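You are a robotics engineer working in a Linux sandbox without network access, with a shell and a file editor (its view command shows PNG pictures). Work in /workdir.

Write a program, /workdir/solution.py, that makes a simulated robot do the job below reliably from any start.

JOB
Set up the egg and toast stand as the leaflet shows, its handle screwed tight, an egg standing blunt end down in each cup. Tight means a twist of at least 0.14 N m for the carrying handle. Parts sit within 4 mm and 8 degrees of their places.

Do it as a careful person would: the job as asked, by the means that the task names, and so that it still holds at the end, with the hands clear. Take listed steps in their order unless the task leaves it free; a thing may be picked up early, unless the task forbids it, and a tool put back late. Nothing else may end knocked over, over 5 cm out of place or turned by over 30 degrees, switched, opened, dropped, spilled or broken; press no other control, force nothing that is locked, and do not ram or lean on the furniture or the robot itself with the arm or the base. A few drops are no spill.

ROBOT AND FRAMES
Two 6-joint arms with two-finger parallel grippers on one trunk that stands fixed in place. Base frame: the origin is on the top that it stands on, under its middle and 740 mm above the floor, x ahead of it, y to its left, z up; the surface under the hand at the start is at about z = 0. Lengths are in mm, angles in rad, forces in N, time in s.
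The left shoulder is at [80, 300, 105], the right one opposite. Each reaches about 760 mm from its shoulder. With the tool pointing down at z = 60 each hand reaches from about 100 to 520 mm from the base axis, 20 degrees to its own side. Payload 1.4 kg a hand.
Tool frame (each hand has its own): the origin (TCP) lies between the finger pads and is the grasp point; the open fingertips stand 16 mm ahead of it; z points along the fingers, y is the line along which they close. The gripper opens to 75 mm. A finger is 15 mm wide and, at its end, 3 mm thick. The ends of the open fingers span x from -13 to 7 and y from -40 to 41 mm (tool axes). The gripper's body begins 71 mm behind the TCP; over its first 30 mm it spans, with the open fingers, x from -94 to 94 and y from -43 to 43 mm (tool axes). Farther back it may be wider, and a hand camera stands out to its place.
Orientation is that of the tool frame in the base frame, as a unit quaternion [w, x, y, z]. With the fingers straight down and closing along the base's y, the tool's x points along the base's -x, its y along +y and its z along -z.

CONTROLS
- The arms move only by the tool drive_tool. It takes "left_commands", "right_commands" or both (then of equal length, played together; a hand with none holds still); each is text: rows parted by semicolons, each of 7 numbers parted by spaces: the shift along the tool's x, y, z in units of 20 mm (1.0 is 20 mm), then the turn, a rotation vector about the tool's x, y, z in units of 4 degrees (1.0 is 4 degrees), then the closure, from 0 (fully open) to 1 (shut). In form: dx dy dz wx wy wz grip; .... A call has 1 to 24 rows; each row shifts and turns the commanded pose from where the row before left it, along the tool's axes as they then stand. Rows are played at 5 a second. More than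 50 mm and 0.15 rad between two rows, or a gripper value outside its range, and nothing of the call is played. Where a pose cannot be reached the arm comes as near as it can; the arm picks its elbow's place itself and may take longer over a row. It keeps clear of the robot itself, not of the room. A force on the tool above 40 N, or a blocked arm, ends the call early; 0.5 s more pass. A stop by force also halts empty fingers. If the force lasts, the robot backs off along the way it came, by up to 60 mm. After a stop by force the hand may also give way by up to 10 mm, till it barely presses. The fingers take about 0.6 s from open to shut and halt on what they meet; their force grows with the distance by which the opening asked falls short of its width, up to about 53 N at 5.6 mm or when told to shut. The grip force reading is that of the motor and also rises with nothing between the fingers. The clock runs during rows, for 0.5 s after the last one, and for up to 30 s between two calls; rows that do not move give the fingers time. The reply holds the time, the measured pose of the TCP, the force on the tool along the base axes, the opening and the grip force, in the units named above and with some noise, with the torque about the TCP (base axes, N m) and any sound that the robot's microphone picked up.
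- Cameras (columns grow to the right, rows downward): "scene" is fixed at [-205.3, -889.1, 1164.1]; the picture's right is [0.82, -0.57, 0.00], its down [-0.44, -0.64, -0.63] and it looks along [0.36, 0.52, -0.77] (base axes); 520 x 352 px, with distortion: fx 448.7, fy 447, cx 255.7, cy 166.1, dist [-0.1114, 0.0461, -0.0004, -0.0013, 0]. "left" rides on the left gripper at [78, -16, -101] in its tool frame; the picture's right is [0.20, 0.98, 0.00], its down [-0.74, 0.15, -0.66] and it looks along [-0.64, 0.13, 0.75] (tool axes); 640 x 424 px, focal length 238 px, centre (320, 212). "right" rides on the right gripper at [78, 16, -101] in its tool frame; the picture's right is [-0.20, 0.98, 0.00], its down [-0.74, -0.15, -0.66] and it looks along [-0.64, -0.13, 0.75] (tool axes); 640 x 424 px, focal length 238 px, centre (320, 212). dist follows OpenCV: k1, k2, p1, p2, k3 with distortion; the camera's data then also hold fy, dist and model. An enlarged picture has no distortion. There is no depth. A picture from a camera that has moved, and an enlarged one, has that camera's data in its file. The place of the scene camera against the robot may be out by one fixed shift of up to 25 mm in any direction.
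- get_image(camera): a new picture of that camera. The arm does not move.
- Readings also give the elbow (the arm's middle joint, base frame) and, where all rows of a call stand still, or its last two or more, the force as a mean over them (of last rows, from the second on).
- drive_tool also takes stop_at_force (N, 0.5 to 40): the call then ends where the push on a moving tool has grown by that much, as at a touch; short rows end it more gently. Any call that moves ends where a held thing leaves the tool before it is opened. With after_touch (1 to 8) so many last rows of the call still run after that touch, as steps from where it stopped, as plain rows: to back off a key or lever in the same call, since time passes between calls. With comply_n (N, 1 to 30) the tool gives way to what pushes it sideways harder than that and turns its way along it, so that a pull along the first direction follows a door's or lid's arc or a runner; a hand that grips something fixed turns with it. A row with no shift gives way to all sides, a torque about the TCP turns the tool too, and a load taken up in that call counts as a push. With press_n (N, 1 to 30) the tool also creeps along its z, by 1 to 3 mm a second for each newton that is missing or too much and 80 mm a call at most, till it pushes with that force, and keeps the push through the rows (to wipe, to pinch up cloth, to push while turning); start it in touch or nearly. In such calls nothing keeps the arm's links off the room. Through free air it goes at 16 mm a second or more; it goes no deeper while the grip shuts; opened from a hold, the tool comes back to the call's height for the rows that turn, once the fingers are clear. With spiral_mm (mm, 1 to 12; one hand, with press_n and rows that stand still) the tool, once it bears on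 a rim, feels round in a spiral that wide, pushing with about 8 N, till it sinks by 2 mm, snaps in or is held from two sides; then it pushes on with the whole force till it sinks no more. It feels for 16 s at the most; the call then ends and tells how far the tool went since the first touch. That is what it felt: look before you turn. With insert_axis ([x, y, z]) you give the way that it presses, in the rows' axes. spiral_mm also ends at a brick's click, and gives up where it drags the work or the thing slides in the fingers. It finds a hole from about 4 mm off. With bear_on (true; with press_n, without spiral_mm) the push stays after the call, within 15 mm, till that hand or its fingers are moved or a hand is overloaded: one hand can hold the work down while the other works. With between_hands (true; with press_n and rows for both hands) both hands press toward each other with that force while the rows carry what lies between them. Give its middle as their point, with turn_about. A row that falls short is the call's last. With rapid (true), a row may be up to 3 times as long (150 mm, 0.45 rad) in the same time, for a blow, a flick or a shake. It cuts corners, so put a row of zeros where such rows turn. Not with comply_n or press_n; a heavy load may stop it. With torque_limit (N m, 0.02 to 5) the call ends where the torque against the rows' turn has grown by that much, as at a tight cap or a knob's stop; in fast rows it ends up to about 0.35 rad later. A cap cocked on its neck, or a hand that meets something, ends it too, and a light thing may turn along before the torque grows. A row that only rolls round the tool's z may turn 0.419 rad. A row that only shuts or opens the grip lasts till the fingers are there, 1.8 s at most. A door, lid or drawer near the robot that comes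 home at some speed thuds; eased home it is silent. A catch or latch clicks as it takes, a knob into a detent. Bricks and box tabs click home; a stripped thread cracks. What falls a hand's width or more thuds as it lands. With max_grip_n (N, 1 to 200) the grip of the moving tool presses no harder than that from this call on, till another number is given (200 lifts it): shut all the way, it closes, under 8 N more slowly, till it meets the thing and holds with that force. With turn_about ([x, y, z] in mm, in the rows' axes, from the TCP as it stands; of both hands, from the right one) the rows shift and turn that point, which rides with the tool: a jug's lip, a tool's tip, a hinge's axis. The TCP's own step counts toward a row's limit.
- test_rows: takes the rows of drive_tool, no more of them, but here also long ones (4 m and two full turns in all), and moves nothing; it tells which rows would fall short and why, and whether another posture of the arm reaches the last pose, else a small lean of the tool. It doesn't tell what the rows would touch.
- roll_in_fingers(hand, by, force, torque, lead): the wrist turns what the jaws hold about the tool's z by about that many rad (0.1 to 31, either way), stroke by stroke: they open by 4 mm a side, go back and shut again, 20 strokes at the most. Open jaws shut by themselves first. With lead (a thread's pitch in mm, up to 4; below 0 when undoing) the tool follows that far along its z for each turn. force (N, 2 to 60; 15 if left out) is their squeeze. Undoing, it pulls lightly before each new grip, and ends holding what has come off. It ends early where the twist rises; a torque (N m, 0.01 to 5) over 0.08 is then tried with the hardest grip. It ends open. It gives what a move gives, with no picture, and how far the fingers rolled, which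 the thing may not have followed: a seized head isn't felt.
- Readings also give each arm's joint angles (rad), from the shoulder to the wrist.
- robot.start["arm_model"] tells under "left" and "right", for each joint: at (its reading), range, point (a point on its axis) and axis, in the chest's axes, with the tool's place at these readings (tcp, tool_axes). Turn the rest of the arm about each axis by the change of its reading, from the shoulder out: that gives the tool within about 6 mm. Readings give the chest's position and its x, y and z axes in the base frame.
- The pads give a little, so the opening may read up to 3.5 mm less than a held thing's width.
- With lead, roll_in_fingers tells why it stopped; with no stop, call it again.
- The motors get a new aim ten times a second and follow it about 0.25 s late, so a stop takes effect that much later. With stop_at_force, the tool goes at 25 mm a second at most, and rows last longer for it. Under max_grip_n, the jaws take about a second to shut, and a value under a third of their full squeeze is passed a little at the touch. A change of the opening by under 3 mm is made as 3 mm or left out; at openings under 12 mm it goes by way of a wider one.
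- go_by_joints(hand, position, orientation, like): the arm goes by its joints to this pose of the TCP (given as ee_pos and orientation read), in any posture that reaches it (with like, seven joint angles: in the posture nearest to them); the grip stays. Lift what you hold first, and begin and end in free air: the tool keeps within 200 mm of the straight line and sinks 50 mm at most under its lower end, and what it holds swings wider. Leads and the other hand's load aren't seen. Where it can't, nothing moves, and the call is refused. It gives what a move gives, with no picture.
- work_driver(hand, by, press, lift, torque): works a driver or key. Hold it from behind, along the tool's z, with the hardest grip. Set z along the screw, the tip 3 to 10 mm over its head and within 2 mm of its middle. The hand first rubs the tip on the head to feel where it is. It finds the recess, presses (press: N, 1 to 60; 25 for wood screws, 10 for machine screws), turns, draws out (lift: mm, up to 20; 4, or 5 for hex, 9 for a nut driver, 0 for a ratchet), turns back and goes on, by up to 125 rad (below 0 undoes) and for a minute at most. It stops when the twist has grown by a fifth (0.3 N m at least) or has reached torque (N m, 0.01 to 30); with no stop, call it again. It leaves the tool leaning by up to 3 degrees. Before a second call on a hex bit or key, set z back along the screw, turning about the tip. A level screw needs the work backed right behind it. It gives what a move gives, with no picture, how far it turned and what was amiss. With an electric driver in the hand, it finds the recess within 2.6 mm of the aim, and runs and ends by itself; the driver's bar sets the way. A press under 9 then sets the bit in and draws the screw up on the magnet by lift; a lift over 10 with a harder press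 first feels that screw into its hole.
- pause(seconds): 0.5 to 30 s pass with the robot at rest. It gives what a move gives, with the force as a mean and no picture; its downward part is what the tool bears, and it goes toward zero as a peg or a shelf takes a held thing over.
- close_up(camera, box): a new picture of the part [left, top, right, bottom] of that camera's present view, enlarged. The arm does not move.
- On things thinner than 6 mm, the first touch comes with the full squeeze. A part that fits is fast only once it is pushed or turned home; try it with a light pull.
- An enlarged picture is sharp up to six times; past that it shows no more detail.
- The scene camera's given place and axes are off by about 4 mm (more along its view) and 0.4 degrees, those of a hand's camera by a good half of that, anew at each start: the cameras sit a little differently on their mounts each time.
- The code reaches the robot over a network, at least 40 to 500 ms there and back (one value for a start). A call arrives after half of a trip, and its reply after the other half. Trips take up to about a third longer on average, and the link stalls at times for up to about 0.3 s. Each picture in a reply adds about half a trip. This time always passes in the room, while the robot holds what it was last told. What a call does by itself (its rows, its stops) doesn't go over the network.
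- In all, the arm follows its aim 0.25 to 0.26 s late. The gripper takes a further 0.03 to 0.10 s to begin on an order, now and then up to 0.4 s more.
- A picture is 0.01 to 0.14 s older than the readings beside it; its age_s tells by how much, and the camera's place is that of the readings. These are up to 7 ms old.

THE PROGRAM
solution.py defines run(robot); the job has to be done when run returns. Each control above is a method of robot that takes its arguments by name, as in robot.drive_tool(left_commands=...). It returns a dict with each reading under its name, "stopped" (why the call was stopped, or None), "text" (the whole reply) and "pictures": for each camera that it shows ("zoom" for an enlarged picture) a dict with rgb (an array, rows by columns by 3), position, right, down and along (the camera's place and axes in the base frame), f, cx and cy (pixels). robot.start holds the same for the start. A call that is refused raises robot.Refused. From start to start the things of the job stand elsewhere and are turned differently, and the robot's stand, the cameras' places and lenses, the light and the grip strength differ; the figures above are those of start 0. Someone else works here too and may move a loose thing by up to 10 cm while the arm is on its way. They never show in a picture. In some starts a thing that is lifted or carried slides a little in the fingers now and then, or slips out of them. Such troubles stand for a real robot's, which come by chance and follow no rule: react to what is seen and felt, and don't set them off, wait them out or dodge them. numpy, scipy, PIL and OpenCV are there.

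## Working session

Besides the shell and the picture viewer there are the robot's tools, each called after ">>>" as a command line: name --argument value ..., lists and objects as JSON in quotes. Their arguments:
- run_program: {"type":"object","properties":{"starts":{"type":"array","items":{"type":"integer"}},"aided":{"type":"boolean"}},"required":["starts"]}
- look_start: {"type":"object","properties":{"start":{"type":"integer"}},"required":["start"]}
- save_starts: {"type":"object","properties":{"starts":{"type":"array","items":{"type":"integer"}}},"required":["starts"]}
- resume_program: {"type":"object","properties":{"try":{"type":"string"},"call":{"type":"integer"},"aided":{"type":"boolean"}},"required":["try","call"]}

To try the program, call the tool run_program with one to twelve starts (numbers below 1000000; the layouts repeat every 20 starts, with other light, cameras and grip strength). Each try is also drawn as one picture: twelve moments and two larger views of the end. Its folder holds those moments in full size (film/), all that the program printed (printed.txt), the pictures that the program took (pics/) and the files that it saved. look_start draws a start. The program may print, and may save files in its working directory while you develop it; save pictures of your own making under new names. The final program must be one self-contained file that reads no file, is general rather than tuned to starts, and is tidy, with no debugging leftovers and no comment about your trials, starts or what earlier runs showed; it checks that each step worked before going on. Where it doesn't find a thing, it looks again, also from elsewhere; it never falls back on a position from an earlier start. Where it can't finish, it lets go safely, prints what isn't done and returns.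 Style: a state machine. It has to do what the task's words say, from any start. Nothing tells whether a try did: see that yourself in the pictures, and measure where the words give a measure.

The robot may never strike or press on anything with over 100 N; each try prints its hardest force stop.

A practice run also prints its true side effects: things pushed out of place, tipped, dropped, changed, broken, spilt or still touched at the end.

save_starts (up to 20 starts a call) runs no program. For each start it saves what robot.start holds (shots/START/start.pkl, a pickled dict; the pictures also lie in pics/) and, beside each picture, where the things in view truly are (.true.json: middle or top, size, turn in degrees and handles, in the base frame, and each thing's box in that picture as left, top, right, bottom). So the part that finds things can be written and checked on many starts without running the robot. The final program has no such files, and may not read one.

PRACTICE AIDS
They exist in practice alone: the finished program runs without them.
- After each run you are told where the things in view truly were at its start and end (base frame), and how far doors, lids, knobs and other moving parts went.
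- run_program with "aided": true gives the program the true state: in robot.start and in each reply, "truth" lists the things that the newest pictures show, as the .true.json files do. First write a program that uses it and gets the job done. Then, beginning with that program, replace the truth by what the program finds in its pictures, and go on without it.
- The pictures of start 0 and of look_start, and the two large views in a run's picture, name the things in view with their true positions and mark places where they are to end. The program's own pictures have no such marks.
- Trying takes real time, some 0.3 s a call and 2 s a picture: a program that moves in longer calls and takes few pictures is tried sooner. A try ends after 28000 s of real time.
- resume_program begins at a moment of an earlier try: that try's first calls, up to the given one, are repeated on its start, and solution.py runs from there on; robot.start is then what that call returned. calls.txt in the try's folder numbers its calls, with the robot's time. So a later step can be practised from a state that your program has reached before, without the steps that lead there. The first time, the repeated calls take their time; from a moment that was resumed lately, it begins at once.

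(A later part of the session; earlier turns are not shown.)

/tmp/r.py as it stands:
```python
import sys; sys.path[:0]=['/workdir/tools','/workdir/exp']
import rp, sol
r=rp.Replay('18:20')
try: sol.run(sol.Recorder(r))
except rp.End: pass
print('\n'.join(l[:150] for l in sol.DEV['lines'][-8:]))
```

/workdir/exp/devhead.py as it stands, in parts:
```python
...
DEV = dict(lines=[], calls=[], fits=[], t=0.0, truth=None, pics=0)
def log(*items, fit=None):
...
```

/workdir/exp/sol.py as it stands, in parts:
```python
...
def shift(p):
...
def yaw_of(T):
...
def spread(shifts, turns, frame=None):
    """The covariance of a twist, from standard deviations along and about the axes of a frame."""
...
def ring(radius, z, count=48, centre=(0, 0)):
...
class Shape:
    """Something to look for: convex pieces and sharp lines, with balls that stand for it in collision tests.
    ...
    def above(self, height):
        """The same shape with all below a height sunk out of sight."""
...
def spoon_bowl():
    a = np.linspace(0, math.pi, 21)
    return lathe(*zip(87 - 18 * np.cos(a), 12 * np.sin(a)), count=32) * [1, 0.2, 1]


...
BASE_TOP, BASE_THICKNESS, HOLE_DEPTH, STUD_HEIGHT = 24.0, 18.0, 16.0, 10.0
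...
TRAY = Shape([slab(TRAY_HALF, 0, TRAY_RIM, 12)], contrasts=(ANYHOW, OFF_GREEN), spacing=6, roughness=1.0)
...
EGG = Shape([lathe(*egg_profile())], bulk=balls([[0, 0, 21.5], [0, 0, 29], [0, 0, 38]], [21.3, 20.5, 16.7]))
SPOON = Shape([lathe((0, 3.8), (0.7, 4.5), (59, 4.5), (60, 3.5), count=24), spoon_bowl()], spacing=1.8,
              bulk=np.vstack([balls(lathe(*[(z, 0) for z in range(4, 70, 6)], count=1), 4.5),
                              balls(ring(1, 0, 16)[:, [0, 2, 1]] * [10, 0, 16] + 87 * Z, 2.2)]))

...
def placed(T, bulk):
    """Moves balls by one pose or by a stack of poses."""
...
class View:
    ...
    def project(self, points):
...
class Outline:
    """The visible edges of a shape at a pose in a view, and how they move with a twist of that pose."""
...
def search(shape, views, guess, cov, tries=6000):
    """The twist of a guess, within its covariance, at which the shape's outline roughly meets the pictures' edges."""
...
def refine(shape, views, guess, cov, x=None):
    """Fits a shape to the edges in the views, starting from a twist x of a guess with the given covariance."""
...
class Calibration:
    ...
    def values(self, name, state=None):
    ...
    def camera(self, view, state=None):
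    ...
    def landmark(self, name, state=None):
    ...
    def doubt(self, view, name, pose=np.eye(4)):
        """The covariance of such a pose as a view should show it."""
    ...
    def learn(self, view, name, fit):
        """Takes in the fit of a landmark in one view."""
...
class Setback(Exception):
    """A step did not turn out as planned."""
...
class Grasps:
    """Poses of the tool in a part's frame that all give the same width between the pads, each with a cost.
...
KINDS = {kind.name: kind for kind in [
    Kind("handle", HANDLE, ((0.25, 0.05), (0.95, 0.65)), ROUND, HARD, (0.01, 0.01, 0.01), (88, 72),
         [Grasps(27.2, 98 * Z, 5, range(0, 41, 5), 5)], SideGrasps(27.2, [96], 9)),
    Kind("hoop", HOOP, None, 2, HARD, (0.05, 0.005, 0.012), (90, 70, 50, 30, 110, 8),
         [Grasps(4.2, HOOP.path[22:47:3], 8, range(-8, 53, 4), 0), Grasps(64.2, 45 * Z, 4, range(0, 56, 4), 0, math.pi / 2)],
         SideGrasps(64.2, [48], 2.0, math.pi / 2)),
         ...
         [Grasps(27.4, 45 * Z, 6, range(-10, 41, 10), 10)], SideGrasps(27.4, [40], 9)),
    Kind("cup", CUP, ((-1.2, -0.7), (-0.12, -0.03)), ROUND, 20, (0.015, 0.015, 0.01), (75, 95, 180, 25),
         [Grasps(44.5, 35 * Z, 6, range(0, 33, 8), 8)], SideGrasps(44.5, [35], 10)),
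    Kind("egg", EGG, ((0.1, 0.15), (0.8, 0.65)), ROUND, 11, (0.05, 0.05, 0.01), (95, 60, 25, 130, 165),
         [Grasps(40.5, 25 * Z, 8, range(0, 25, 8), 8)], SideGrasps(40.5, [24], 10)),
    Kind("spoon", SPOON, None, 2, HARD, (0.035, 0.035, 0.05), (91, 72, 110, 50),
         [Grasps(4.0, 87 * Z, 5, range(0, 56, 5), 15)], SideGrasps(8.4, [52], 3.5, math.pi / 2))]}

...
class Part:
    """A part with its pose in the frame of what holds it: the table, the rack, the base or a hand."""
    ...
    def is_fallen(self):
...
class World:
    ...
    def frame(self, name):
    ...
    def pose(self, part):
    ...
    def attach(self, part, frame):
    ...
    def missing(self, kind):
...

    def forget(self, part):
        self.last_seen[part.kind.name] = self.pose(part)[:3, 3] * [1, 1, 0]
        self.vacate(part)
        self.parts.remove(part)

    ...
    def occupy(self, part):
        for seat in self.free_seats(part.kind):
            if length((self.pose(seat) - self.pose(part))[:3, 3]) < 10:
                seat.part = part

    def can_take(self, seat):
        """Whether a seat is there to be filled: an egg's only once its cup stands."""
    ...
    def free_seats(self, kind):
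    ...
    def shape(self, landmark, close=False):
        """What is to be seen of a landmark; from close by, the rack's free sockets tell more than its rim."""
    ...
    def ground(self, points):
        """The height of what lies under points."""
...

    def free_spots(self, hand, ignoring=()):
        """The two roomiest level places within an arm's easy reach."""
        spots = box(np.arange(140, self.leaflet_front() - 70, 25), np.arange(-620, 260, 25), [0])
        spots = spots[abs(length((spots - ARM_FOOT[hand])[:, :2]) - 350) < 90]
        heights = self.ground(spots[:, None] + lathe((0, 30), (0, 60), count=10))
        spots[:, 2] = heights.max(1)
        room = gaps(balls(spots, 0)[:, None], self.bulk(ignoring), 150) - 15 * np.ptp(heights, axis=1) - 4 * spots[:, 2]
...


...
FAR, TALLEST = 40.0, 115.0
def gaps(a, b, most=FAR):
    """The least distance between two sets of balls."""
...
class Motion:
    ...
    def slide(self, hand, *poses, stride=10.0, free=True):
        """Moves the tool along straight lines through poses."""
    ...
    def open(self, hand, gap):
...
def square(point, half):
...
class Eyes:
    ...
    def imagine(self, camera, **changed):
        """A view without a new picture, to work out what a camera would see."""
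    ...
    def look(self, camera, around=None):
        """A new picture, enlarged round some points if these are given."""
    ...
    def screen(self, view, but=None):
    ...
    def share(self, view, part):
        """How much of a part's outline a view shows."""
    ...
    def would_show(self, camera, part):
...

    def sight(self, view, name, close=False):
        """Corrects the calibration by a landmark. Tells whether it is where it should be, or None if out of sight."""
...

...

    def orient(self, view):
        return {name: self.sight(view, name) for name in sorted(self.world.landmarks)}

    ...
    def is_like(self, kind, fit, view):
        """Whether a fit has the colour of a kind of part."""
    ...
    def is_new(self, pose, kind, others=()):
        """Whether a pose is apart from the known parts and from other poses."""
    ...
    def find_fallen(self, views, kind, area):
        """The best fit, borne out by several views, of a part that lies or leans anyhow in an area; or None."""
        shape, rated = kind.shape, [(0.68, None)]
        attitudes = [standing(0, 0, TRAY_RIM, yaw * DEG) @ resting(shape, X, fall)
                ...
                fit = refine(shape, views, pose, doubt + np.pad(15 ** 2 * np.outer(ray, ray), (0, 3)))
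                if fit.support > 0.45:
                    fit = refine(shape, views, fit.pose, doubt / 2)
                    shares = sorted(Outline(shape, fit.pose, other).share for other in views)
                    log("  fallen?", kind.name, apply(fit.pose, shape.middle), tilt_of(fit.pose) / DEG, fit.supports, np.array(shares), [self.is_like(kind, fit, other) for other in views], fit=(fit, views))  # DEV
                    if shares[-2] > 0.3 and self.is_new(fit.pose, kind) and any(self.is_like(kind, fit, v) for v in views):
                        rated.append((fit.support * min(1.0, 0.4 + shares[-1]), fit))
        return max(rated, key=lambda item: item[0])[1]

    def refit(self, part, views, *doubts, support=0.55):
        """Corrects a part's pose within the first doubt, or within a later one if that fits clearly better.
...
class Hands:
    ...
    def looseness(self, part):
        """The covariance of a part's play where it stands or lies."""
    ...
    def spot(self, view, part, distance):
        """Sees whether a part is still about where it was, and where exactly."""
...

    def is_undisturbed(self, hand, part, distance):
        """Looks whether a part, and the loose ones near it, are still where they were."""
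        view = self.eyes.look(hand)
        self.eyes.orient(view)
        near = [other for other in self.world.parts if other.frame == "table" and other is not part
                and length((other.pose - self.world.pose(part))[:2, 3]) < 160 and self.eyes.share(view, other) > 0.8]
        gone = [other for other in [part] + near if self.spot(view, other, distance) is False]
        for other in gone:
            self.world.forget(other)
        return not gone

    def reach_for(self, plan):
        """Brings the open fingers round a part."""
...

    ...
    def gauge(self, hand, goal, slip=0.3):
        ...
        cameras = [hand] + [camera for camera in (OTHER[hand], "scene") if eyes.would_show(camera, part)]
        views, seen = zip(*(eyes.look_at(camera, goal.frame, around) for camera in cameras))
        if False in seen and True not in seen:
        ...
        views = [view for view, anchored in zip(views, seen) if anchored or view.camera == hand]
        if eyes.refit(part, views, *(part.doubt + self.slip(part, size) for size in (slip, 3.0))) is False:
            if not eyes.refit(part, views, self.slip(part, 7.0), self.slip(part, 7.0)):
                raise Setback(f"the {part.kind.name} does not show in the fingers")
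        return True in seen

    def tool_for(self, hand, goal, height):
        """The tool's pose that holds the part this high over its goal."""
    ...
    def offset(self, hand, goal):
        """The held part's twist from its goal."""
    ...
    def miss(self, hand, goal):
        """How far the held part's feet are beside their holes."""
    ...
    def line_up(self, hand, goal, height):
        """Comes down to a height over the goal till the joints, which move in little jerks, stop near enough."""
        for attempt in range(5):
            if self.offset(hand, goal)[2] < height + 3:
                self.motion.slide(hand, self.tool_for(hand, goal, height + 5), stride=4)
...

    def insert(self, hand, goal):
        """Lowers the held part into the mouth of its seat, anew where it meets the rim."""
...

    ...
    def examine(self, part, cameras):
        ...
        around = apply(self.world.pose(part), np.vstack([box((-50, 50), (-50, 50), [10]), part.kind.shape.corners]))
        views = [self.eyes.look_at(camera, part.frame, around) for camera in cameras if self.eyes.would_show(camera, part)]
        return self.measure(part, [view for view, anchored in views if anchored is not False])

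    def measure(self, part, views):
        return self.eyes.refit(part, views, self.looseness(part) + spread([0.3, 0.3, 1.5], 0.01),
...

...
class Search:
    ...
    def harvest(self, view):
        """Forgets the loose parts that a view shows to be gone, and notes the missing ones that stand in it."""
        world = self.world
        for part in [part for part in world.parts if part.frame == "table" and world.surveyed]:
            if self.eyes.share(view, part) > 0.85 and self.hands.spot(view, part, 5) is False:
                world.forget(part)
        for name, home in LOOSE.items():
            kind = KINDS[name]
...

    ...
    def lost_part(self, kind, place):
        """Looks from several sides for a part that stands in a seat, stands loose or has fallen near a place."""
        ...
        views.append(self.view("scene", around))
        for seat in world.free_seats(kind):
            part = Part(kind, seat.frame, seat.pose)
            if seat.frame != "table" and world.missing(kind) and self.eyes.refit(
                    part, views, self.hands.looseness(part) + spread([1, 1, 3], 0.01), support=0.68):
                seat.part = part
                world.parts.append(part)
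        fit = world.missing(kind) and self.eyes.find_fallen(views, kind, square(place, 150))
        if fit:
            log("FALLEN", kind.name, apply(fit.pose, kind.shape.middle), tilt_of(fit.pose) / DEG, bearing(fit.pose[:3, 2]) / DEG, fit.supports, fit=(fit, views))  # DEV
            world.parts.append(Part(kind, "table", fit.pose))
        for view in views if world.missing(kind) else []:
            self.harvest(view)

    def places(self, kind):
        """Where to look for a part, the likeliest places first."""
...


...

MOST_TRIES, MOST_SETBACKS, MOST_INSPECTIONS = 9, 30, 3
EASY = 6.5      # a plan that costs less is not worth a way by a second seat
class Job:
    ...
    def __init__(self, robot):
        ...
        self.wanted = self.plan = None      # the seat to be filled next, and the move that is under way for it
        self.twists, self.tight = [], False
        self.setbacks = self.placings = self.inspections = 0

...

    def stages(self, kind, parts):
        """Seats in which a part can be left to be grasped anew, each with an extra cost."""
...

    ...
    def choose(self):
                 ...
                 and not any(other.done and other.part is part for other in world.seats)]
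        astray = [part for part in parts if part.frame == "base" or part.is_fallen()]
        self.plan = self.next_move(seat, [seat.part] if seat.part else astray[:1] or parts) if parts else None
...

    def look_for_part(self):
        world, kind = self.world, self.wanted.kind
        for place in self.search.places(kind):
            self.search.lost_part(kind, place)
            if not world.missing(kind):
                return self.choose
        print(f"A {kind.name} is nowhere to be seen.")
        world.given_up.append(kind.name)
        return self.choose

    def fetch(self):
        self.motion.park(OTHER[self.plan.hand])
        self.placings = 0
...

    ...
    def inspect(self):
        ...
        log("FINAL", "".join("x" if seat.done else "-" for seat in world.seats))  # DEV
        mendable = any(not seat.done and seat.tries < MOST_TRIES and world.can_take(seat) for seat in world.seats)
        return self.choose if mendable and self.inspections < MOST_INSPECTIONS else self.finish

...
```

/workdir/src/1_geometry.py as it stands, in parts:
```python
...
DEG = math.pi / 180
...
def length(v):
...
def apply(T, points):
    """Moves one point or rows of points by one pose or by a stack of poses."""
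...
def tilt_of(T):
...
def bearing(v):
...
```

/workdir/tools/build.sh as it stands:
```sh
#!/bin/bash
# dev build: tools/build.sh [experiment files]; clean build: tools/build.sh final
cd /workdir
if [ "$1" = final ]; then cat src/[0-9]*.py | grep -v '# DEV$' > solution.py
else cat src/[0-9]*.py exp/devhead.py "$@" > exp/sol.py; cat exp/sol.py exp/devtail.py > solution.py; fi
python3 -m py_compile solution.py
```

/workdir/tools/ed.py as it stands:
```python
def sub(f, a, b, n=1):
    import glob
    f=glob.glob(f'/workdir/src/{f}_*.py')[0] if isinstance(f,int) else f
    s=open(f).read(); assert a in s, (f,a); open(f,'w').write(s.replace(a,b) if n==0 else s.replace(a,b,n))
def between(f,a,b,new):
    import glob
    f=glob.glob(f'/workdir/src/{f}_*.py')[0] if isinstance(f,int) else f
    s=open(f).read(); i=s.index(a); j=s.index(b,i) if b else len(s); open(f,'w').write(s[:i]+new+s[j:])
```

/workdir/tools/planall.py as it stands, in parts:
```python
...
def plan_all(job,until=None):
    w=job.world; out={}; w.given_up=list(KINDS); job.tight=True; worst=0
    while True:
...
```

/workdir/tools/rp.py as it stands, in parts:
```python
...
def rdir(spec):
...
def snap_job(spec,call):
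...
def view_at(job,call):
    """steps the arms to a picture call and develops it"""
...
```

```bash
cd /workdir && awk '$1>=586 && $1<=915' runs/019_start33/log.txt | grep  "PLAN\|gripped\|SETBACK\|LOST\|FALLEN\|rests\|tight route\|refit hoop table" | cut -c1-150 | head -c 7000
```

```text
591 1106s FALLEN hoop [362.3 -49.3 36.1] 22.08 41.55 [0.00 0.84 0.48] #489
591 1106s PLAN hoop right 64.20 120 [0.0 15.9 46.9] to table [147.7 -160.5] 90 True 6.88
593 1122s refit hoop table [0.7 1.5 3.7] [4.9 -12.2 -6.2] [0.63] [114] sd [0.14 0.30 0.22] #491
595 1125s refit hoop table [0.01 0.05 0.13] [-3.1 -12.2 -3.8] [0.63] [102] sd [0.14 0.24 0.21] #493
600 1131s gripped hoop 63.10 [1.82 0.38 2.85]
613 1150s refit hoop table [-0.57 -0.12 -1.34] [-8.9 -1.2 27.6] [0.67 0.50] [122, 82] sd [0.06 0.11 0.07] #496
613 1150s PLAN hoop left 64.20 42 [0.0 14.7 54.5] to rack [77.5 -42.5] 0 True 5.22
616 1164s refit hoop table [-0.8 1.2 -3.0] [11.8 16.1 -7.8] [0.63] [62] sd [0.63 0.32 0.90] #499
618 1167s refit hoop table [0.17 0.46 -0.79] [7.4 -2.8 -10.2] [0.77] [52] sd [0.84 0.28 1.11] #502
621 1171s gripped hoop 63.10 [-1.67 -0.11 -1.07]
653 1214s rests [-0.63 0.08 -2.63] [-0.0 6.1 2.3]
658 1219s PLAN hoop right 64.20 44 [0.0 2.8 47.9] to base [-25.0 0.0] 0 False 3.75
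662 1233s SETBACK the hoop or a part near it is not where it was
674 1263s FALLEN hoop [294.9 -216.8 59.9] 11.95 41.96 [0.77 0.69 0.78] #547
674 1263s PLAN hoop right 4.20 0 [-0.0 0.0 90.5] to base [48.0 0.0] 0 True 3.06
676 1279s refit hoop table [16.1 0.1 1.2] [-5.4 -33.2 5.1] [0.88] [56] sd [0.31 0.28 0.91] #550
678 1282s refit hoop table [-2.28 -0.38 1.19] [68.2 -4.8 5.2] [0.63] [49] sd [2.35 0.33 0.99] #552
681 1286s gripped hoop 0.00 [0.6 -3.3 -3.4]
681 1286s SETBACK the hoop is not in the fingers as it should be
682 1290s LOST hoop [526.0 -299.1 11.6]
685 1296s PLAN hoop right 4.20 36 [4.7 -0.0 89.0] to base [48.0 0.0] 0 True 4.77
687 1301s refit hoop table [-0.71 2.01 -0.14] [27.5 -0.7 -17.0] [0.69] [90] sd [1.06 0.15 0.92] #557
689 1304s refit hoop table [-0.76 0.38 1.19] [90.8 -1.5 -28.3] [0.58] [96] sd [1.04 0.12 0.80] #559
692 1309s gripped hoop 0.00 [-2.7 -3.2 -6.1]
692 1309s SETBACK the hoop is not in the fingers as it should be
693 1312s LOST hoop [351.6 -57.9 -2.8]
696 1317s PLAN hoop right 4.20 0 [27.7 0.0 72.0] to base [48.0 0.0] 0 True 4.61
698 1325s refit hoop table [-0.80 0.70 -0.26] [19.8 -0.4 -6.5] [0.55] [42] sd [0.71 0.61 0.61] #564
698 1325s SETBACK the hoop or a part near it is not where it was
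701 1332s PLAN hoop right 64.20 48 [-0.0 -3.0 47.7] to base [-25.0 0.0] 0 False 5.36
706 1342s gripped hoop 63.80 [0.31 0.43 -0.23]
722 1380s SETBACK the right arm was stopped: stopped in row 12 (right hand): the force on the tool passed its limit at 43 N (the readings are from aft
728 1391s SETBACK the hoop cannot be seated as it is held
744 1427s FALLEN hoop [153.4 -561.5 6.7] 88.40 -78.69 [0.70 0.76 0.74] #613
744 1427s refit hoop table [-0.80 0.93 0.22] [-14.3 -10.4 0.9] [0.75] [148] sd [0.30 1.49 0.26] #614
744 1427s refit hoop table [0.49 -0.25 2.23] [12.9 2.5 -1.3] [0.77] [148] sd [0.65 1.18 0.35] #615
744 1427s refit hoop table [3.3 2.2 -3.2] [55.4 -14.3 -7.1] [0.77] [114] sd [0.35 0.91 0.92] #618
750 1450s refit hoop table [-5.2 -1.3 -2.8] [-8.7 27.8 10.2] [0.67] [144] sd [1.28 1.60 0.41] #648
750 1450s refit hoop table [1.88 -0.13 0.80] [-11.0 53.0 -14.7] [0.77] [114] sd [0.28 1.24 1.23] #651
757 1480s refit hoop table [-4.1 0.9 -1.3] [31.8 -0.4 -16.1] [0.83] [139] sd [0.97 1.70 0.39] #681
757 1480s refit hoop table [-1.83 -0.47 -1.84] [9.4 8.1 7.3] [0.73] [148] sd [0.29 1.24 0.24] #685
757 1480s refit hoop table [5.7 0.2 1.9] [-5.9 -35.1 9.5] [0.74] [112] sd [0.29 0.90 0.96] #690
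772 1535s FALLEN hoop [489.6 -493.6 44.2] 28.79 -176.30 [0.35 0.00 0.84] #745
772 1535s refit hoop table [0.46 -0.05 0.00] [-0.97 -0.07 -0.35] [0.84] [90] sd [3.3 0.2 0.9] #762
779 1566s FALLEN hoop [509.1 -331.3 45.9] 32.52 156.86 [0.00 0.79 0.76] #783
779 1566s refit hoop table [0.4 3.3 0.0] [41.2 -1.6 -3.0] [0.78] [50] sd [0.52 0.28 1.78] #784
779 1566s refit hoop table [1.60 0.33 -0.34] [2.8 -4.7 28.7] [0.66] [62] sd [2.53 0.62 1.02] #788
801 1651s refit hoop table [-7.2 2.0 -5.4] [-7.5 17.1 9.5] [0.37] [108] sd [2.40 0.44 2.02] #858
801 1651s PLAN hoop right 64.20 120 [0.0 15.9 46.9] to table [147.7 -160.5] 90 True 6.07
803 1670s refit hoop table [2.1 1.2 7.7] [17.3 -48.6 26.0] [0.69] [108] sd [0.17 0.31 0.48] #860
805 1673s refit hoop table [0.67 -0.79 1.47] [-12.8 -11.9 0.8] [0.63] [97] sd [0.14 0.23 0.27] #861
807 1676s gripped hoop 8.20 [-1.27 -2.08 0.60]
807 1676s SETBACK the hoop is not in the fingers as it should be
814 1691s SETBACK the hoop is not in the fingers as it should be
815 1694s LOST hoop [146.0 -159.5 18.8]
818 1701s PLAN hoop right 4.20 0 [0.0 0.0 90.5] to base [48.0 0.0] 0 False 3.69
820 1706s refit hoop table [-2.3 6.1 -4.4] [-45.0 16.6 28.3] [0.55] [60] sd [0.53 0.49 1.31] #870
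822 1709s refit hoop table [-1.98 -0.15 0.19] [-12.5 9.0 2.8] [0.56] [61] sd [0.63 0.27 1.47] #874
824 1712s gripped hoop 0.00 [0.2 3.5 -3.9]
824 1712s SETBACK the hoop is not in the fingers as it should be
825 1715s LOST hoop [513.5 -488.6 6.8]
828 1722s PLAN salt pot right 27.40 10 [-0.9 -0.5 50.9] to base [0.0 -54.0] 0 False 3.86
837 1737s gripped salt pot 27.00 [-0.55 -1.50 1.38]
855 1759s rests [0.54 0.59 -0.27] [6.5 -4.5 1.4]
859 1762s PLAN cup right 44.50 8 [-0.4 0.7 40.9] to base [93.0 40.0] 0 False 2.20
864 1771s gripped cup 44.90 [0.66 1.47 0.27]
881 1792s rests [-0.03 -0.98 -1.04] [-7.8 -3.5 1.2]
885 1795s PLAN cup right 44.50 8 [-0.4 0.7 40.9] to base [93.0 -40.0] 0 False 2.08
890 1805s gripped cup 44.50 [-1.41 -0.15 -0.08]
910 1828s rests [-0.12 0.09 -0.33] [-22.4 -6.5 0.1]
914 1832s PLAN cup right 44.50 8 [-0.2 0.8 40.9] to base [-93.0 40.0] 0 False 1.96
```

```bash
cd /workdir && awk '$1>=382 && $1<=386' runs/019_start41/log.txt | grep  "refit" | cut -c1-150; awk '$1>=415 && $1<=420' runs/019_start41/log.txt | grep -v "sight" | cut -c1-150 | tail -12;  awk '$1>=640 && $1<=686' runs/019_start41/log.txt | grep  "refit\|hover\|tap\|home\|rests" | cut -c1-150
python3 - <<'E'
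import glob,re,numpy as np
for d in sorted(glob.glob('/workdir/runs/01[6789]_*')):
    seq=[];worst=[]
    for l in open(d+'/log.txt'):
        if ' lined ' in l:
            v=list(map(float,re.search(r'\[(.*?)\]',l).group(1).split())); seq.append(np.hypot(*v[:2]))
            if len(seq)>=3: worst.append((round(min(seq[-3:]),1),int(l.split()[0])))
        elif 'hover' in l or '==' in l: seq=[]
    print(d[-11:],[(float(a),b) for a,b in sorted(worst)[-2:]],end=' ')
E
```

```text
382 594s refit hoop base [0.04 -0.16 0.05] [-0.26 2.91 -1.11] [0.93 0.89 0.51] [59, 64, 39] sd [0.28 0.08 0.13] #245
386 613s refit salt pot table [-3.4 -7.7 0.8] [-7.8 -3.7 -3.6] [0.83] [81] sd [0.30 0.15 0.77] #247
386 613s refit egg table [-0.4 -7.7 1.1] [-23.6 -47.7 -1.2] [1.00] [39] sd [0.48 0.52 0.93] #248
386 613s refit egg table [0.5 -8.0 0.4] [-6.4 -27.7 0.4] [0.90] [49] sd [0.51 0.57 0.55] #249
386 613s refit egg table [-0.3 -9.0 1.0] [-25.5 -10.7 -2.0] [0.95] [55] sd [0.27 0.33 0.40] #250
386 613s refit egg table [-1.4 -7.9 0.9] [-21.8 -18.1 -2.7] [1.00] [54] sd [0.38 0.38 0.48] #251
386 613s refit cup table [-3.6 -2.6 -0.8] [2.0 -3.8 -1.8] [0.54] [97] sd [0.99 0.40 0.79] #252
420 667s   fallen? cup [300.4 -657.1 60.4] 159.82 [0.43 0.62 0.70] [1.00 1.00 1.00] [np.True_, np.True_, np.True_] #289
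420 667s   fallen? cup [300.4 -657.4 60.3] 158.83 [0.48 0.58 0.73] [1.00 1.00 1.00] [np.True_, np.True_, np.True_] #290
420 667s   fallen? cup [308.8 -648.7 32.4] 27.13 [0.59 0.74 0.74] [1.00 1.00 1.00] [np.True_, np.True_, np.True_] #291
420 667s   fallen? cup [305.1 -652.5 27.8] 2.23 [0.81 0.97 0.96] [1.00 1.00 1.00] [np.True_, np.True_, np.True_] #292
420 667s   fallen? cup [305.1 -652.5 27.8] 2.23 [0.79 0.97 0.95] [1.00 1.00 1.00] [np.True_, np.True_, np.True_] #293
420 667s   fallen? cup [301.9 -655.8 56.1] 161.20 [0.50 0.65 0.67] [1.00 1.00 1.00] [np.True_, np.True_, np.True_] #294
420 667s   fallen? cup [302.5 -654.8 55.3] 167.24 [0.52 0.59 0.65] [1.00 1.00 1.00] [np.True_, np.True_, np.True_] #295
420 667s   fallen? cup [300.4 -657.3 60.4] 158.85 [0.46 0.57 0.72] [1.00 1.00 1.00] [np.True_, np.True_, np.True_] #296
420 667s FALLEN cup [305.1 -652.5 27.9] 2.16 -165.67 [0.82 0.97 0.95] #297
420 667s == choose
420 667s PLAN cup right 44.50 8 [-0.4 0.7 40.9] to base [-93.0 -40.0] 0 False 1.84
420 667s == fetch
642 981s refit spoon right [1.29 -0.95 0.04] [0.4 -10.0 2.4] [1.00] [39] sd [0.73 0.18 1.38] #419
644 986s refit spoon right [-1.29 0.02 2.37] [-0.8 -3.7 -5.6] [1.00] [40] sd [0.49 0.11 1.00] #421
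646 988s refit spoon right [-0.23 0.06 0.51] [0.2 -4.2 -1.5] [1.00] [39] sd [0.41 0.10 0.82] #423
646 988s hover [0.5 -0.2 20.0] [1.2 -7.0 2.1]
647 991s tap [0.5 -0.1 18.7] [1.0 -5.7 0.4] [2.1 0.9 11.6]
651 999s refit spoon right [1.50 -0.24 -1.47] [-0.5 -7.3 11.7] [0.92 0.84] [38, 76] sd [0.06 0.09 0.13] #426
662 1010s refit spoon right [-0.93 0.12 0.14] [0.4 10.4 6.6] [1.00] [32] sd [0.83 0.17 0.43] #429
662 1010s hover [-0.1 0.4 18.5] [0.0 8.2 8.8]
663 1012s tap [0.4 1.2 17.4] [5.1 -12.4 8.7] [0.6 -0.4 5.2]
669 1017s refit spoon right [-0.37 0.06 0.39] [1.5 4.0 4.0] [1.00] [33] sd [0.90 0.19 0.51] #432
669 1017s hover [-0.1 0.6 19.1] [1.2 1.9 8.0]
670 1020s tap [0.1 0.6 17.7] [2.3 -6.3 6.3] [1.6 -0.6 9.6]
674 1022s refit spoon right [-0.20 0.07 0.33] [0.72 2.75 2.42] [1.00] [33] sd [0.94 0.20 0.54] #435
674 1022s hover [-0.4 -0.1 18.8] [0.1 5.3 6.4]
675 1025s tap [-0.9 -0.8 10.7] [2.7 2.1 -8.1] [1.40 1.10 1.40]
676 1026s home [-1.48 0.29 2.10] [1.8 4.1 1.6] [0.6 0.8 6.4]
677 1027s home [-1.23 -0.24 2.10] [1.9 4.1 -0.4] [0.3 0.0 8.5]
678 1029s home [-1.48 0.47 2.00] [1.9 4.1 1.5] [0.2 -0.6 9.4]
681 1029s refit spoon right [1.01 -0.14 -0.36] [-0.0 -4.8 -6.2] [1.00 0.96] [23, 48] sd [0.13 0.17 0.22] #438
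681 1029s rests [0.15 -0.11 2.04] [4.2 -2.0 -5.3]
686 1034s refit spoon base [0.26 -0.86 0.73] [-32.9 8.6 39.3] [0.73 0.60 0.52] [92, 58, 50] sd [0.11 0.13 0.11] #442
/016_start0 [(0.4, 190), (0.9, 189)] /016_start1 [(1.5, 29), (1.5, 30)] /016_start3 [(1.2, 310), (1.2, 325)] /016_start5 [(1.5, 582), (1.6, 583)] 017_start13 [(1.0, 201), (1.0, 273)] /017_start3 [(1.0, 460), (1.6, 431)] 018_start13 [(3.5, 280), (5.2, 277)] 018_start20 [(1.7, 454), (1.8, 215)] 018_start21 [(3.9, 447), (4.0, 462)] 018_start28 [(1.1, 436), (1.3, 410)] 019_start33 [(11.6, 305), (11.6, 306)] 019_start41 [(1.0, 484), (1.0, 524)] 
```

```bash
cd /workdir && awk '$1>=648 && $1<=662' runs/019_start41/log.txt | grep -v lined | cut -c1-150; python3 tools/fits.py 19:41 3 480 426f 429f 438f
```

```text
649 999s watch [-0.64 0.29 1.97 -0.00 0.93 -1.20]
650 999s sight base right [0.19 -0.25 0.05] [0.44 -0.60 0.11] 1.00 47 #424
651 999s sight base left [-0.50 -0.14 -1.32] [-1.40 -1.12 1.19] 0.68 59 #425
651 999s refit spoon right [1.50 -0.24 -1.47] [-0.5 -7.3 11.7] [0.92 0.84] [38, 76] sd [0.06 0.09 0.13] #426
661 1010s sight base right [-0.18 0.78 -0.11] [0.90 0.09 -2.23] 1.00 45 #427
662 1010s sight base left [0.01 -0.06 -0.02] [-0.18 -0.40 0.16] 0.66 58 #428
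662 1010s refit spoon right [-0.93 0.12 0.14] [0.4 10.4 6.6] [1.00] [32] sd [0.83 0.17 0.43] #429
662 1010s hover [-0.1 0.4 18.5] [0.0 8.2 8.8]
```

View /workdir/v/a.png

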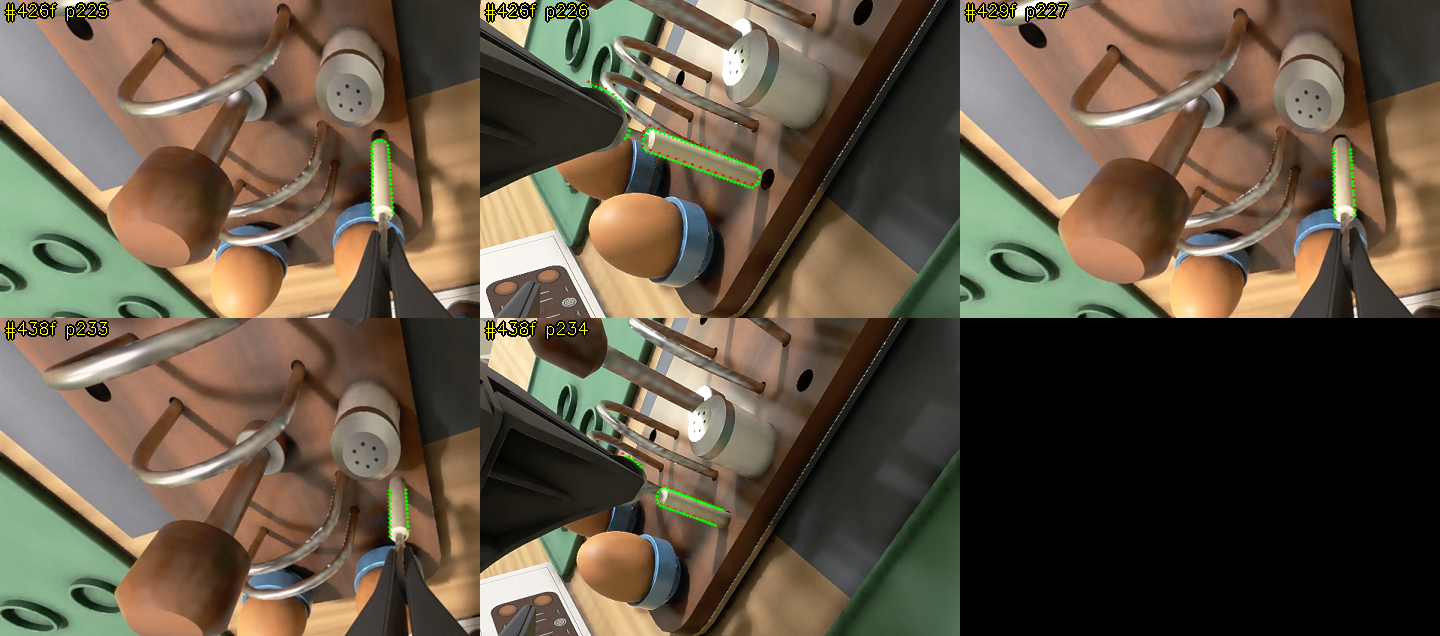

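```bash
cd /workdir && cat > /tmp/s.py <<'E'
import sys; sys.path[:0]=['/workdir/tools','/workdir/exp']
import glob,re,numpy as np
for nm in('base','rack','tray'):
  for cam in ('left|right','scene'):
    v=np.array([[float(l.split()[-3]),float(l.split()[-2])] for d in glob.glob('/workdir/runs/01[789]_*') for l in open(d+'/log.txt') if re.search(f' sight {nm} ({cam})',l)])
    print(nm,cam,len(v),np.histogram(v[:,0],[0,.4,.5,.55,.6,.66,.75,1.1])[0])
import rp
from sol import *
import sol
rng=np.random.default_rng(0); out=[]
for spec in ('19:41','19:33'):
  L=[l for l in open(rp.rdir(spec)+'/log.txt') if re.search(' sight base (left|right)',l)]
  for l in L[-90::9]:
    call=int(l.split()[0]); job,_=rp.snap_job(spec,call-1)
    try: v=rp.view_at(job,call)
    except Exception as e: continue
    w=job.world; job.eyes.screen(v); sh=w.shape('base'); s=[]
    for k in range(12):
        a=yaw_of(w.frame('base'))+(rng.integers(4)*np.pi/2 if k<4 else rng.uniform(0,7)); d=rng.uniform(20,100)
        f=refine(sh,[v],shift([d*np.cos(a),d*np.sin(a),0])@w.frame('base'),w.calibration.doubt(v,'base'))
        s.append(f.support if f.count>=16 else 0)
    out.append(s)
out=np.array(out); print('axis',np.sort(out[:,:4].ravel())[-10:].round(2).tolist(),'any',np.sort(out[:,4:].ravel())[-10:].round(2).tolist())
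E
python3 /tmp/s.py 2>&1 | tail
```

```text
base left|right 1047 [   5    2    0    0    5   20 1015]
base scene 329 [  1   7  10   8   5  15 283]
rack left|right 143 [  3   0   0   0   1   5 134]
rack scene 45 [ 3  2  0  0  0  0 40]
tray left|right 154 [  2   1   0   2   0   2 147]
tray scene 62 [ 0  0  0  0  0  0 62]
axis [0.51, 0.53, 0.53, 0.54, 0.57, 0.6, 0.61, 0.65, 0.73, 0.77] any [0.42, 0.43, 0.48, 0.49, 0.5, 0.58, 0.58, 0.63, 0.63, 0.81]
```

```bash
cd /workdir && cat > /tmp/s.py <<'E'
import sys; sys.path[:0]=['/workdir/tools','/workdir/exp']
import rp
from sol import *
for spec in ('19:41','19:33'):
    L=[l.split() for l in open(rp.rdir(spec)+'/log.txt')]; c0=[int(l[0]) for l in L if l[2:]==['==','inspect']][-1]
    job,_=rp.snap_job(spec,c0); w=job.world
    calls=[i+1 for i,(n,k,r) in enumerate(job.robot.calls) if i>=c0 and n in('close_up','get_image')]
    views=[]
    for c in calls: v=rp.view_at(job,c); job.eyes.orient(v); views.append(v)
    for seat in w.seats[-4:]:
        p=seat.part; o=[]
        for v in views: v.pose=w.calibration.camera(v); job.eyes.screen(v,but=p)
        job.hands.measure(p,views)
        for pieces,lo in (([SPOON.pieces[0]],20),([SPOON.pieces[1]],20),([SPOON.pieces[1]],88)):
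            f=refine(Shape(pieces,spacing=1.2).above(lo),views,w.pose(p),spread([.3,.3,2],0.01)); o.append('%.1f(%.2f)'%(f.pose[2,3]-8,f.support))
        print(spec,o)
E
python3 /tmp/s.py 2>&1 | tail
```

```text
19:41 ['1.1(0.80)', '0.5(0.61)', '0.4(0.75)']
19:41 ['2.3(0.95)', '0.4(0.66)', '0.4(0.87)']
19:41 ['2.1(0.72)', '0.7(0.67)', '0.4(0.81)']
19:41 ['2.5(0.90)', '0.8(0.70)', '0.6(0.80)']
19:33 ['0.8(0.78)', '1.3(0.61)', '-0.7(0.81)']
19:33 ['0.9(0.81)', '1.0(0.58)', '0.7(0.77)']
19:33 ['1.6(0.82)', '0.5(0.67)', '0.5(0.86)']
19:33 ['2.3(0.86)', '1.3(0.70)', '1.3(0.82)']
```

```bash
cd /workdir && python3 - <<'E'
import sys; sys.path.insert(0,'/workdir/tools')
from ed import *
sub(2,"87 - 18 * np.cos(a)","88 - 18 * np.cos(a)")
sub(2,"(59, 4.5), (60, 3.5)","(61, 4.5), (62, 3.5)")
sub(2,"+ 87 * Z, 2.2)","+ 88 * Z, 2.2)")
sub(5,"Grasps(4.0, 87 * Z","Grasps(4.0, 88 * Z")
sub(5,'''    def free_spots(self''','''    def could_rest(self, kind, pose):
        """Whether a part at a pose would be borne up all round its middle."""
        bulk = placed(pose, kind.shape.bulk)
        over = bulk[:, 2] - bulk[:, 3] - self.ground(bulk[:, :3])
        touches = bulk[(over < 9) | (gaps(bulk[:, None], self.bulk()) < 7), :3] - apply(pose, kind.shape.middle)
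        return over.min() > -HOLE_DEPTH - 4 and (touches @ ring(1, 0, 12).T).max(0, initial=-FAR).min() > -10

    def free_spots(self''')
between(7,"    def sight(self","    def orient(self",'''    def sight(self, view, name, close=False, support=0.66):
        """Corrects the calibration by a landmark. Tells whether it is where it should be, or None if out of sight."""
        self.screen(view)
        shape, pose = self.world.shape(name, close), self.world.frame(name)
        outline = Outline(shape, pose, view)
        if len(outline.uv) < 16 or shape is TRAY and outline.share < 0.3:
            return None
        fit = refine(shape, [view], pose, self.calibration.doubt(view, name))
        log("sight", name, view.camera, fit.x[:3], 1000 * fit.x[3:], fit.support, fit.count, fit=(fit, [view]))  # DEV
        if fit.support >= support:
            self.calibration.learn(view, name, fit)
        return fit.support >= support or (None if fit.count < 40 else False)

    def with_edges(self, camera, name, points):
        """Some points, and those of a landmark's edges that a camera sees nearest to them."""
        view, pose = self.imagine(camera), self.world.frame(name)
        self.screen(view)
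        outline = Outline(self.world.shape(name, close=True), pose, view)
        nearest = np.argsort(length((outline.uv - view.project(points).mean(0)) / view.size))[:60]
        return np.vstack([points, apply(pose, outline.points[nearest])])

    def look_at(self, cameras, name, around):
        """Close views of some points on a landmark, each with whether it shows the landmark where it should be."""
        if name not in self.world.landmarks:
            return {self.look(camera, around): None for camera in cameras}
        views = {}
        for camera in cameras:
            view = self.look(camera, self.with_edges(camera, name, around))
            views[view] = self.sight(view, name, close=True, support=0.5 if any(views.values()) else 0.66)
        return views

''')
between(7,"                if fit.support > 0.45:","        return max(rated",'''                if fit.support > 0.45:
                    fit = refine(shape, views, fit.pose, doubt / 2)
                    shares = np.array([Outline(shape, fit.pose, other).share for other in views])
                    log("  fallen?", kind.name, apply(fit.pose, shape.middle), tilt_of(fit.pose) / DEG, fit.supports, shares, sum(self.is_like(kind, fit, other) for other in views), self.world.could_rest(kind, fit.pose), fit=(fit, views))  # DEV
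                    if ((shares > 0.3).sum() >= 2 and fit.supports[shares > 0.3].min() > 0.42 and self.is_new(fit.pose, kind)
                            and self.world.could_rest(kind, fit.pose) and any(self.is_like(kind, fit, v) for v in views)):
                        rated.append((fit.support * min(1.0, 0.4 + shares.max()), fit))
''')
sub(7,"[(0.68, None)]","[(0.63, None)]")
between(8,"    def is_undisturbed","    def reach_for",'''    def is_undisturbed(self, hand, part, distance):
        """Looks whether a part, and the loose ones near it, are still where they were. A seated one stays with its seat."""
        view = self.eyes.look(hand)
        anchored = self.eyes.orient(view)
        near = [other for other in self.world.parts if other.frame == "table" and other is not part
                and length((other.pose - self.world.pose(part))[:2, 3]) < 160 and self.eyes.share(view, other) > 0.8]
        gone = [other for other in [part] + near if self.spot(view, other, distance) is False and not anchored.get(other.frame)]
        for other in gone:
            self.world.forget(other)
        return not gone

''')
between(8,"        views, seen = zip(*(eyes.look_at","        if eyes.refit(part, views, *(",'''        seen = eyes.look_at(cameras, goal.frame, around)
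        if False in seen.values() and not any(seen.values()):
            raise Setback(f"the {goal.frame} is not where it was")
        views = [view for view in seen if seen[view] or view.camera == hand]
''')
sub(8,"        return True in seen\n","        return any(seen.values())\n")
between(8,"        views = [self.eyes.look_at(camera","    def measure",'''        seen = self.eyes.look_at([camera for camera in cameras if self.eyes.would_show(camera, part)], part.frame, around)
        return self.measure(part, [view for view in seen if seen[view] is not False])

''')
between(8,"        for attempt in range(5):\n            if self.offset","    def insert",'''        misses = []
        while len(misses) < 5 and min(misses[-1:], default=FAR) > 0.6 + 0.1 * len(misses):
            if self.offset(hand, goal)[2] < height + 3:
                self.motion.slide(hand, self.tool_for(hand, goal, height + 5), stride=4)
            self.motion.slide(hand, self.tool_for(hand, goal, height), stride=2.5)
            log("  lined", self.offset(hand, goal)[:3], 1000 * self.offset(hand, goal)[3:])  # DEV
            misses.append(self.miss(hand, goal))
            if len(misses) >= 3 and min(misses) > 2.5:
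                raise Setback(f"something is in the way of the {goal.kind.name}")

''')
E
grep -n "given_up" src/*
```

```text
src/5_world.py:180:        self.last_seen, self.given_up, self.surveyed = {}, [], False
src/9_job.py:222:        if world.missing(seat.kind) and seat.tries < MOST_TRIES - 2 and seat.kind.name not in world.given_up:
src/9_job.py:247:        world.given_up.append(kind.name)
```

```bash
cd /workdir && python3 - <<'E'
import sys; sys.path.insert(0,'/workdir/tools')
from ed import *
sub(5,"self.last_seen, self.given_up, self.surveyed = {}, [], False","self.last_seen, self.surveyed = {}, False")
sub(5,'''            if length((self.pose(seat) - self.pose(part))[:3, 3]) < 10:
                seat.part = part
''','''            if length((self.pose(seat) - self.pose(part))[:3, 3]) < 10:
                self.attach(part, seat.frame)
                seat.part = part
''')
sub(5,'''    def forget(self, part):''','''    def add(self, kind, pose):
        self.parts.append(Part(kind, "table", pose))
        self.occupy(self.parts[-1])

    def forget(self, part):''')
sub(5,"(88, 72),","(88, 72, 0),"); sub(5,"(90,),","(90, 0),"); sub(5,"(75, 95, 180, 25)","(75, 95, 180, 25, 0)"); sub(5,"(95, 60, 25, 130, 165)","(95, 60, 25, 130, 165, 0)")
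between(9,"        for seat in world.free_seats(kind):\n            part = Part(kind, seat.frame","    def places",'''        for seat in world.free_seats(kind):
            part = Part(kind, seat.frame, seat.pose)
            if seat.frame != "table" and world.missing(kind) and self.eyes.refit(
                    part, views, self.hands.looseness(part) + spread([1, 1, 3], 0.01), support=0.68):
                world.add(kind, world.pose(part))
        while world.missing(kind) and (fit := self.eyes.find_fallen(views, kind, square(place, 150))):
            log("FALLEN", kind.name, apply(fit.pose, kind.shape.middle), tilt_of(fit.pose) / DEG, bearing(fit.pose[:3, 2]) / DEG, fit.supports, fit=(fit, views))  # DEV
            world.add(kind, fit.pose)
        for view in views:
            self.harvest(view)

''')
sub(9,'''        world = self.world
        seats = [seat for seat in world.seats if not seat.done and seat.tries < MOST_TRIES and world.can_take(seat)]
        if not seats:
            return self.inspect
''','''        world, seats = self.world, self.open_seats()
        if not seats:
            return self.inspect
        if self.lost_kinds():
            return self.look_for_part
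''')
sub(9,'''        if world.missing(seat.kind) and seat.tries < MOST_TRIES - 2 and seat.kind.name not in world.given_up:
            return self.look_for_part
''','')
sub(9,'''if part.frame == "base" or part.is_fallen()]''','''if part.is_fallen() or world.ground(world.pose(part)[:3, 3]) == BASE_TOP]''')
between(9,"    def look_for_part","    def fetch",'''    def look_for_part(self):
        kind = self.lost_kinds()[0]
        self.searches[kind.name] += 1
        for place in self.search.places(kind):
            self.search.lost_part(kind, place)
            if not self.world.missing(kind):
                return self.choose
        print(f"One {kind.name} is nowhere to be seen.")
        self.searches[kind.name] += MOST_SEARCHES // 2
        return self.choose

''')
sub(9,'''        mendable = any(not seat.done and seat.tries < MOST_TRIES and world.can_take(seat) for seat in world.seats)
        return self.choose if mendable and''','''        return self.choose if self.open_seats() and''')
sub(9,'''    def stages(self''','''    def open_seats(self):
        return [seat for seat in self.world.seats if not seat.done and seat.tries < MOST_TRIES and self.world.can_take(seat)]

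    def lost_kinds(self):
        return [kind for name, kind in KINDS.items() if self.world.missing(kind) and self.searches[name] < MOST_SEARCHES]

    def stages(self''')
sub(9,"MOST_TRIES, MOST_SETBACKS, MOST_INSPECTIONS = 9, 30, 3","MOST_TRIES, MOST_SEARCHES, MOST_SETBACKS, MOST_INSPECTIONS = 9, 10, 30, 3")
sub(9,"        self.twists, self.tight = [], False\n","        self.twists, self.tight, self.searches = [], False, dict.fromkeys(KINDS, 0)\n")
sub('/workdir/tools/planall.py',"w.given_up=list(KINDS)","job.searches=dict.fromkeys(KINDS,99)")
E
tools/build.sh && python3 tools/lint.py && python3 /tmp/r.py 2>&1 | tail -3
```

```text
unused: ['force']
unused local contact {'tilt'}
attr? outline mean 225
2201 lines; longest 133
20 45s refit handle table [0.29 -0.43 -0.46] [4.6 1.0 -0.4] [0.83] [136] sd [0.20 0.17 0.29] #27
22 47s gripped handle 26.90 [0.91 0.67 -1.22]
23 49s == place
```

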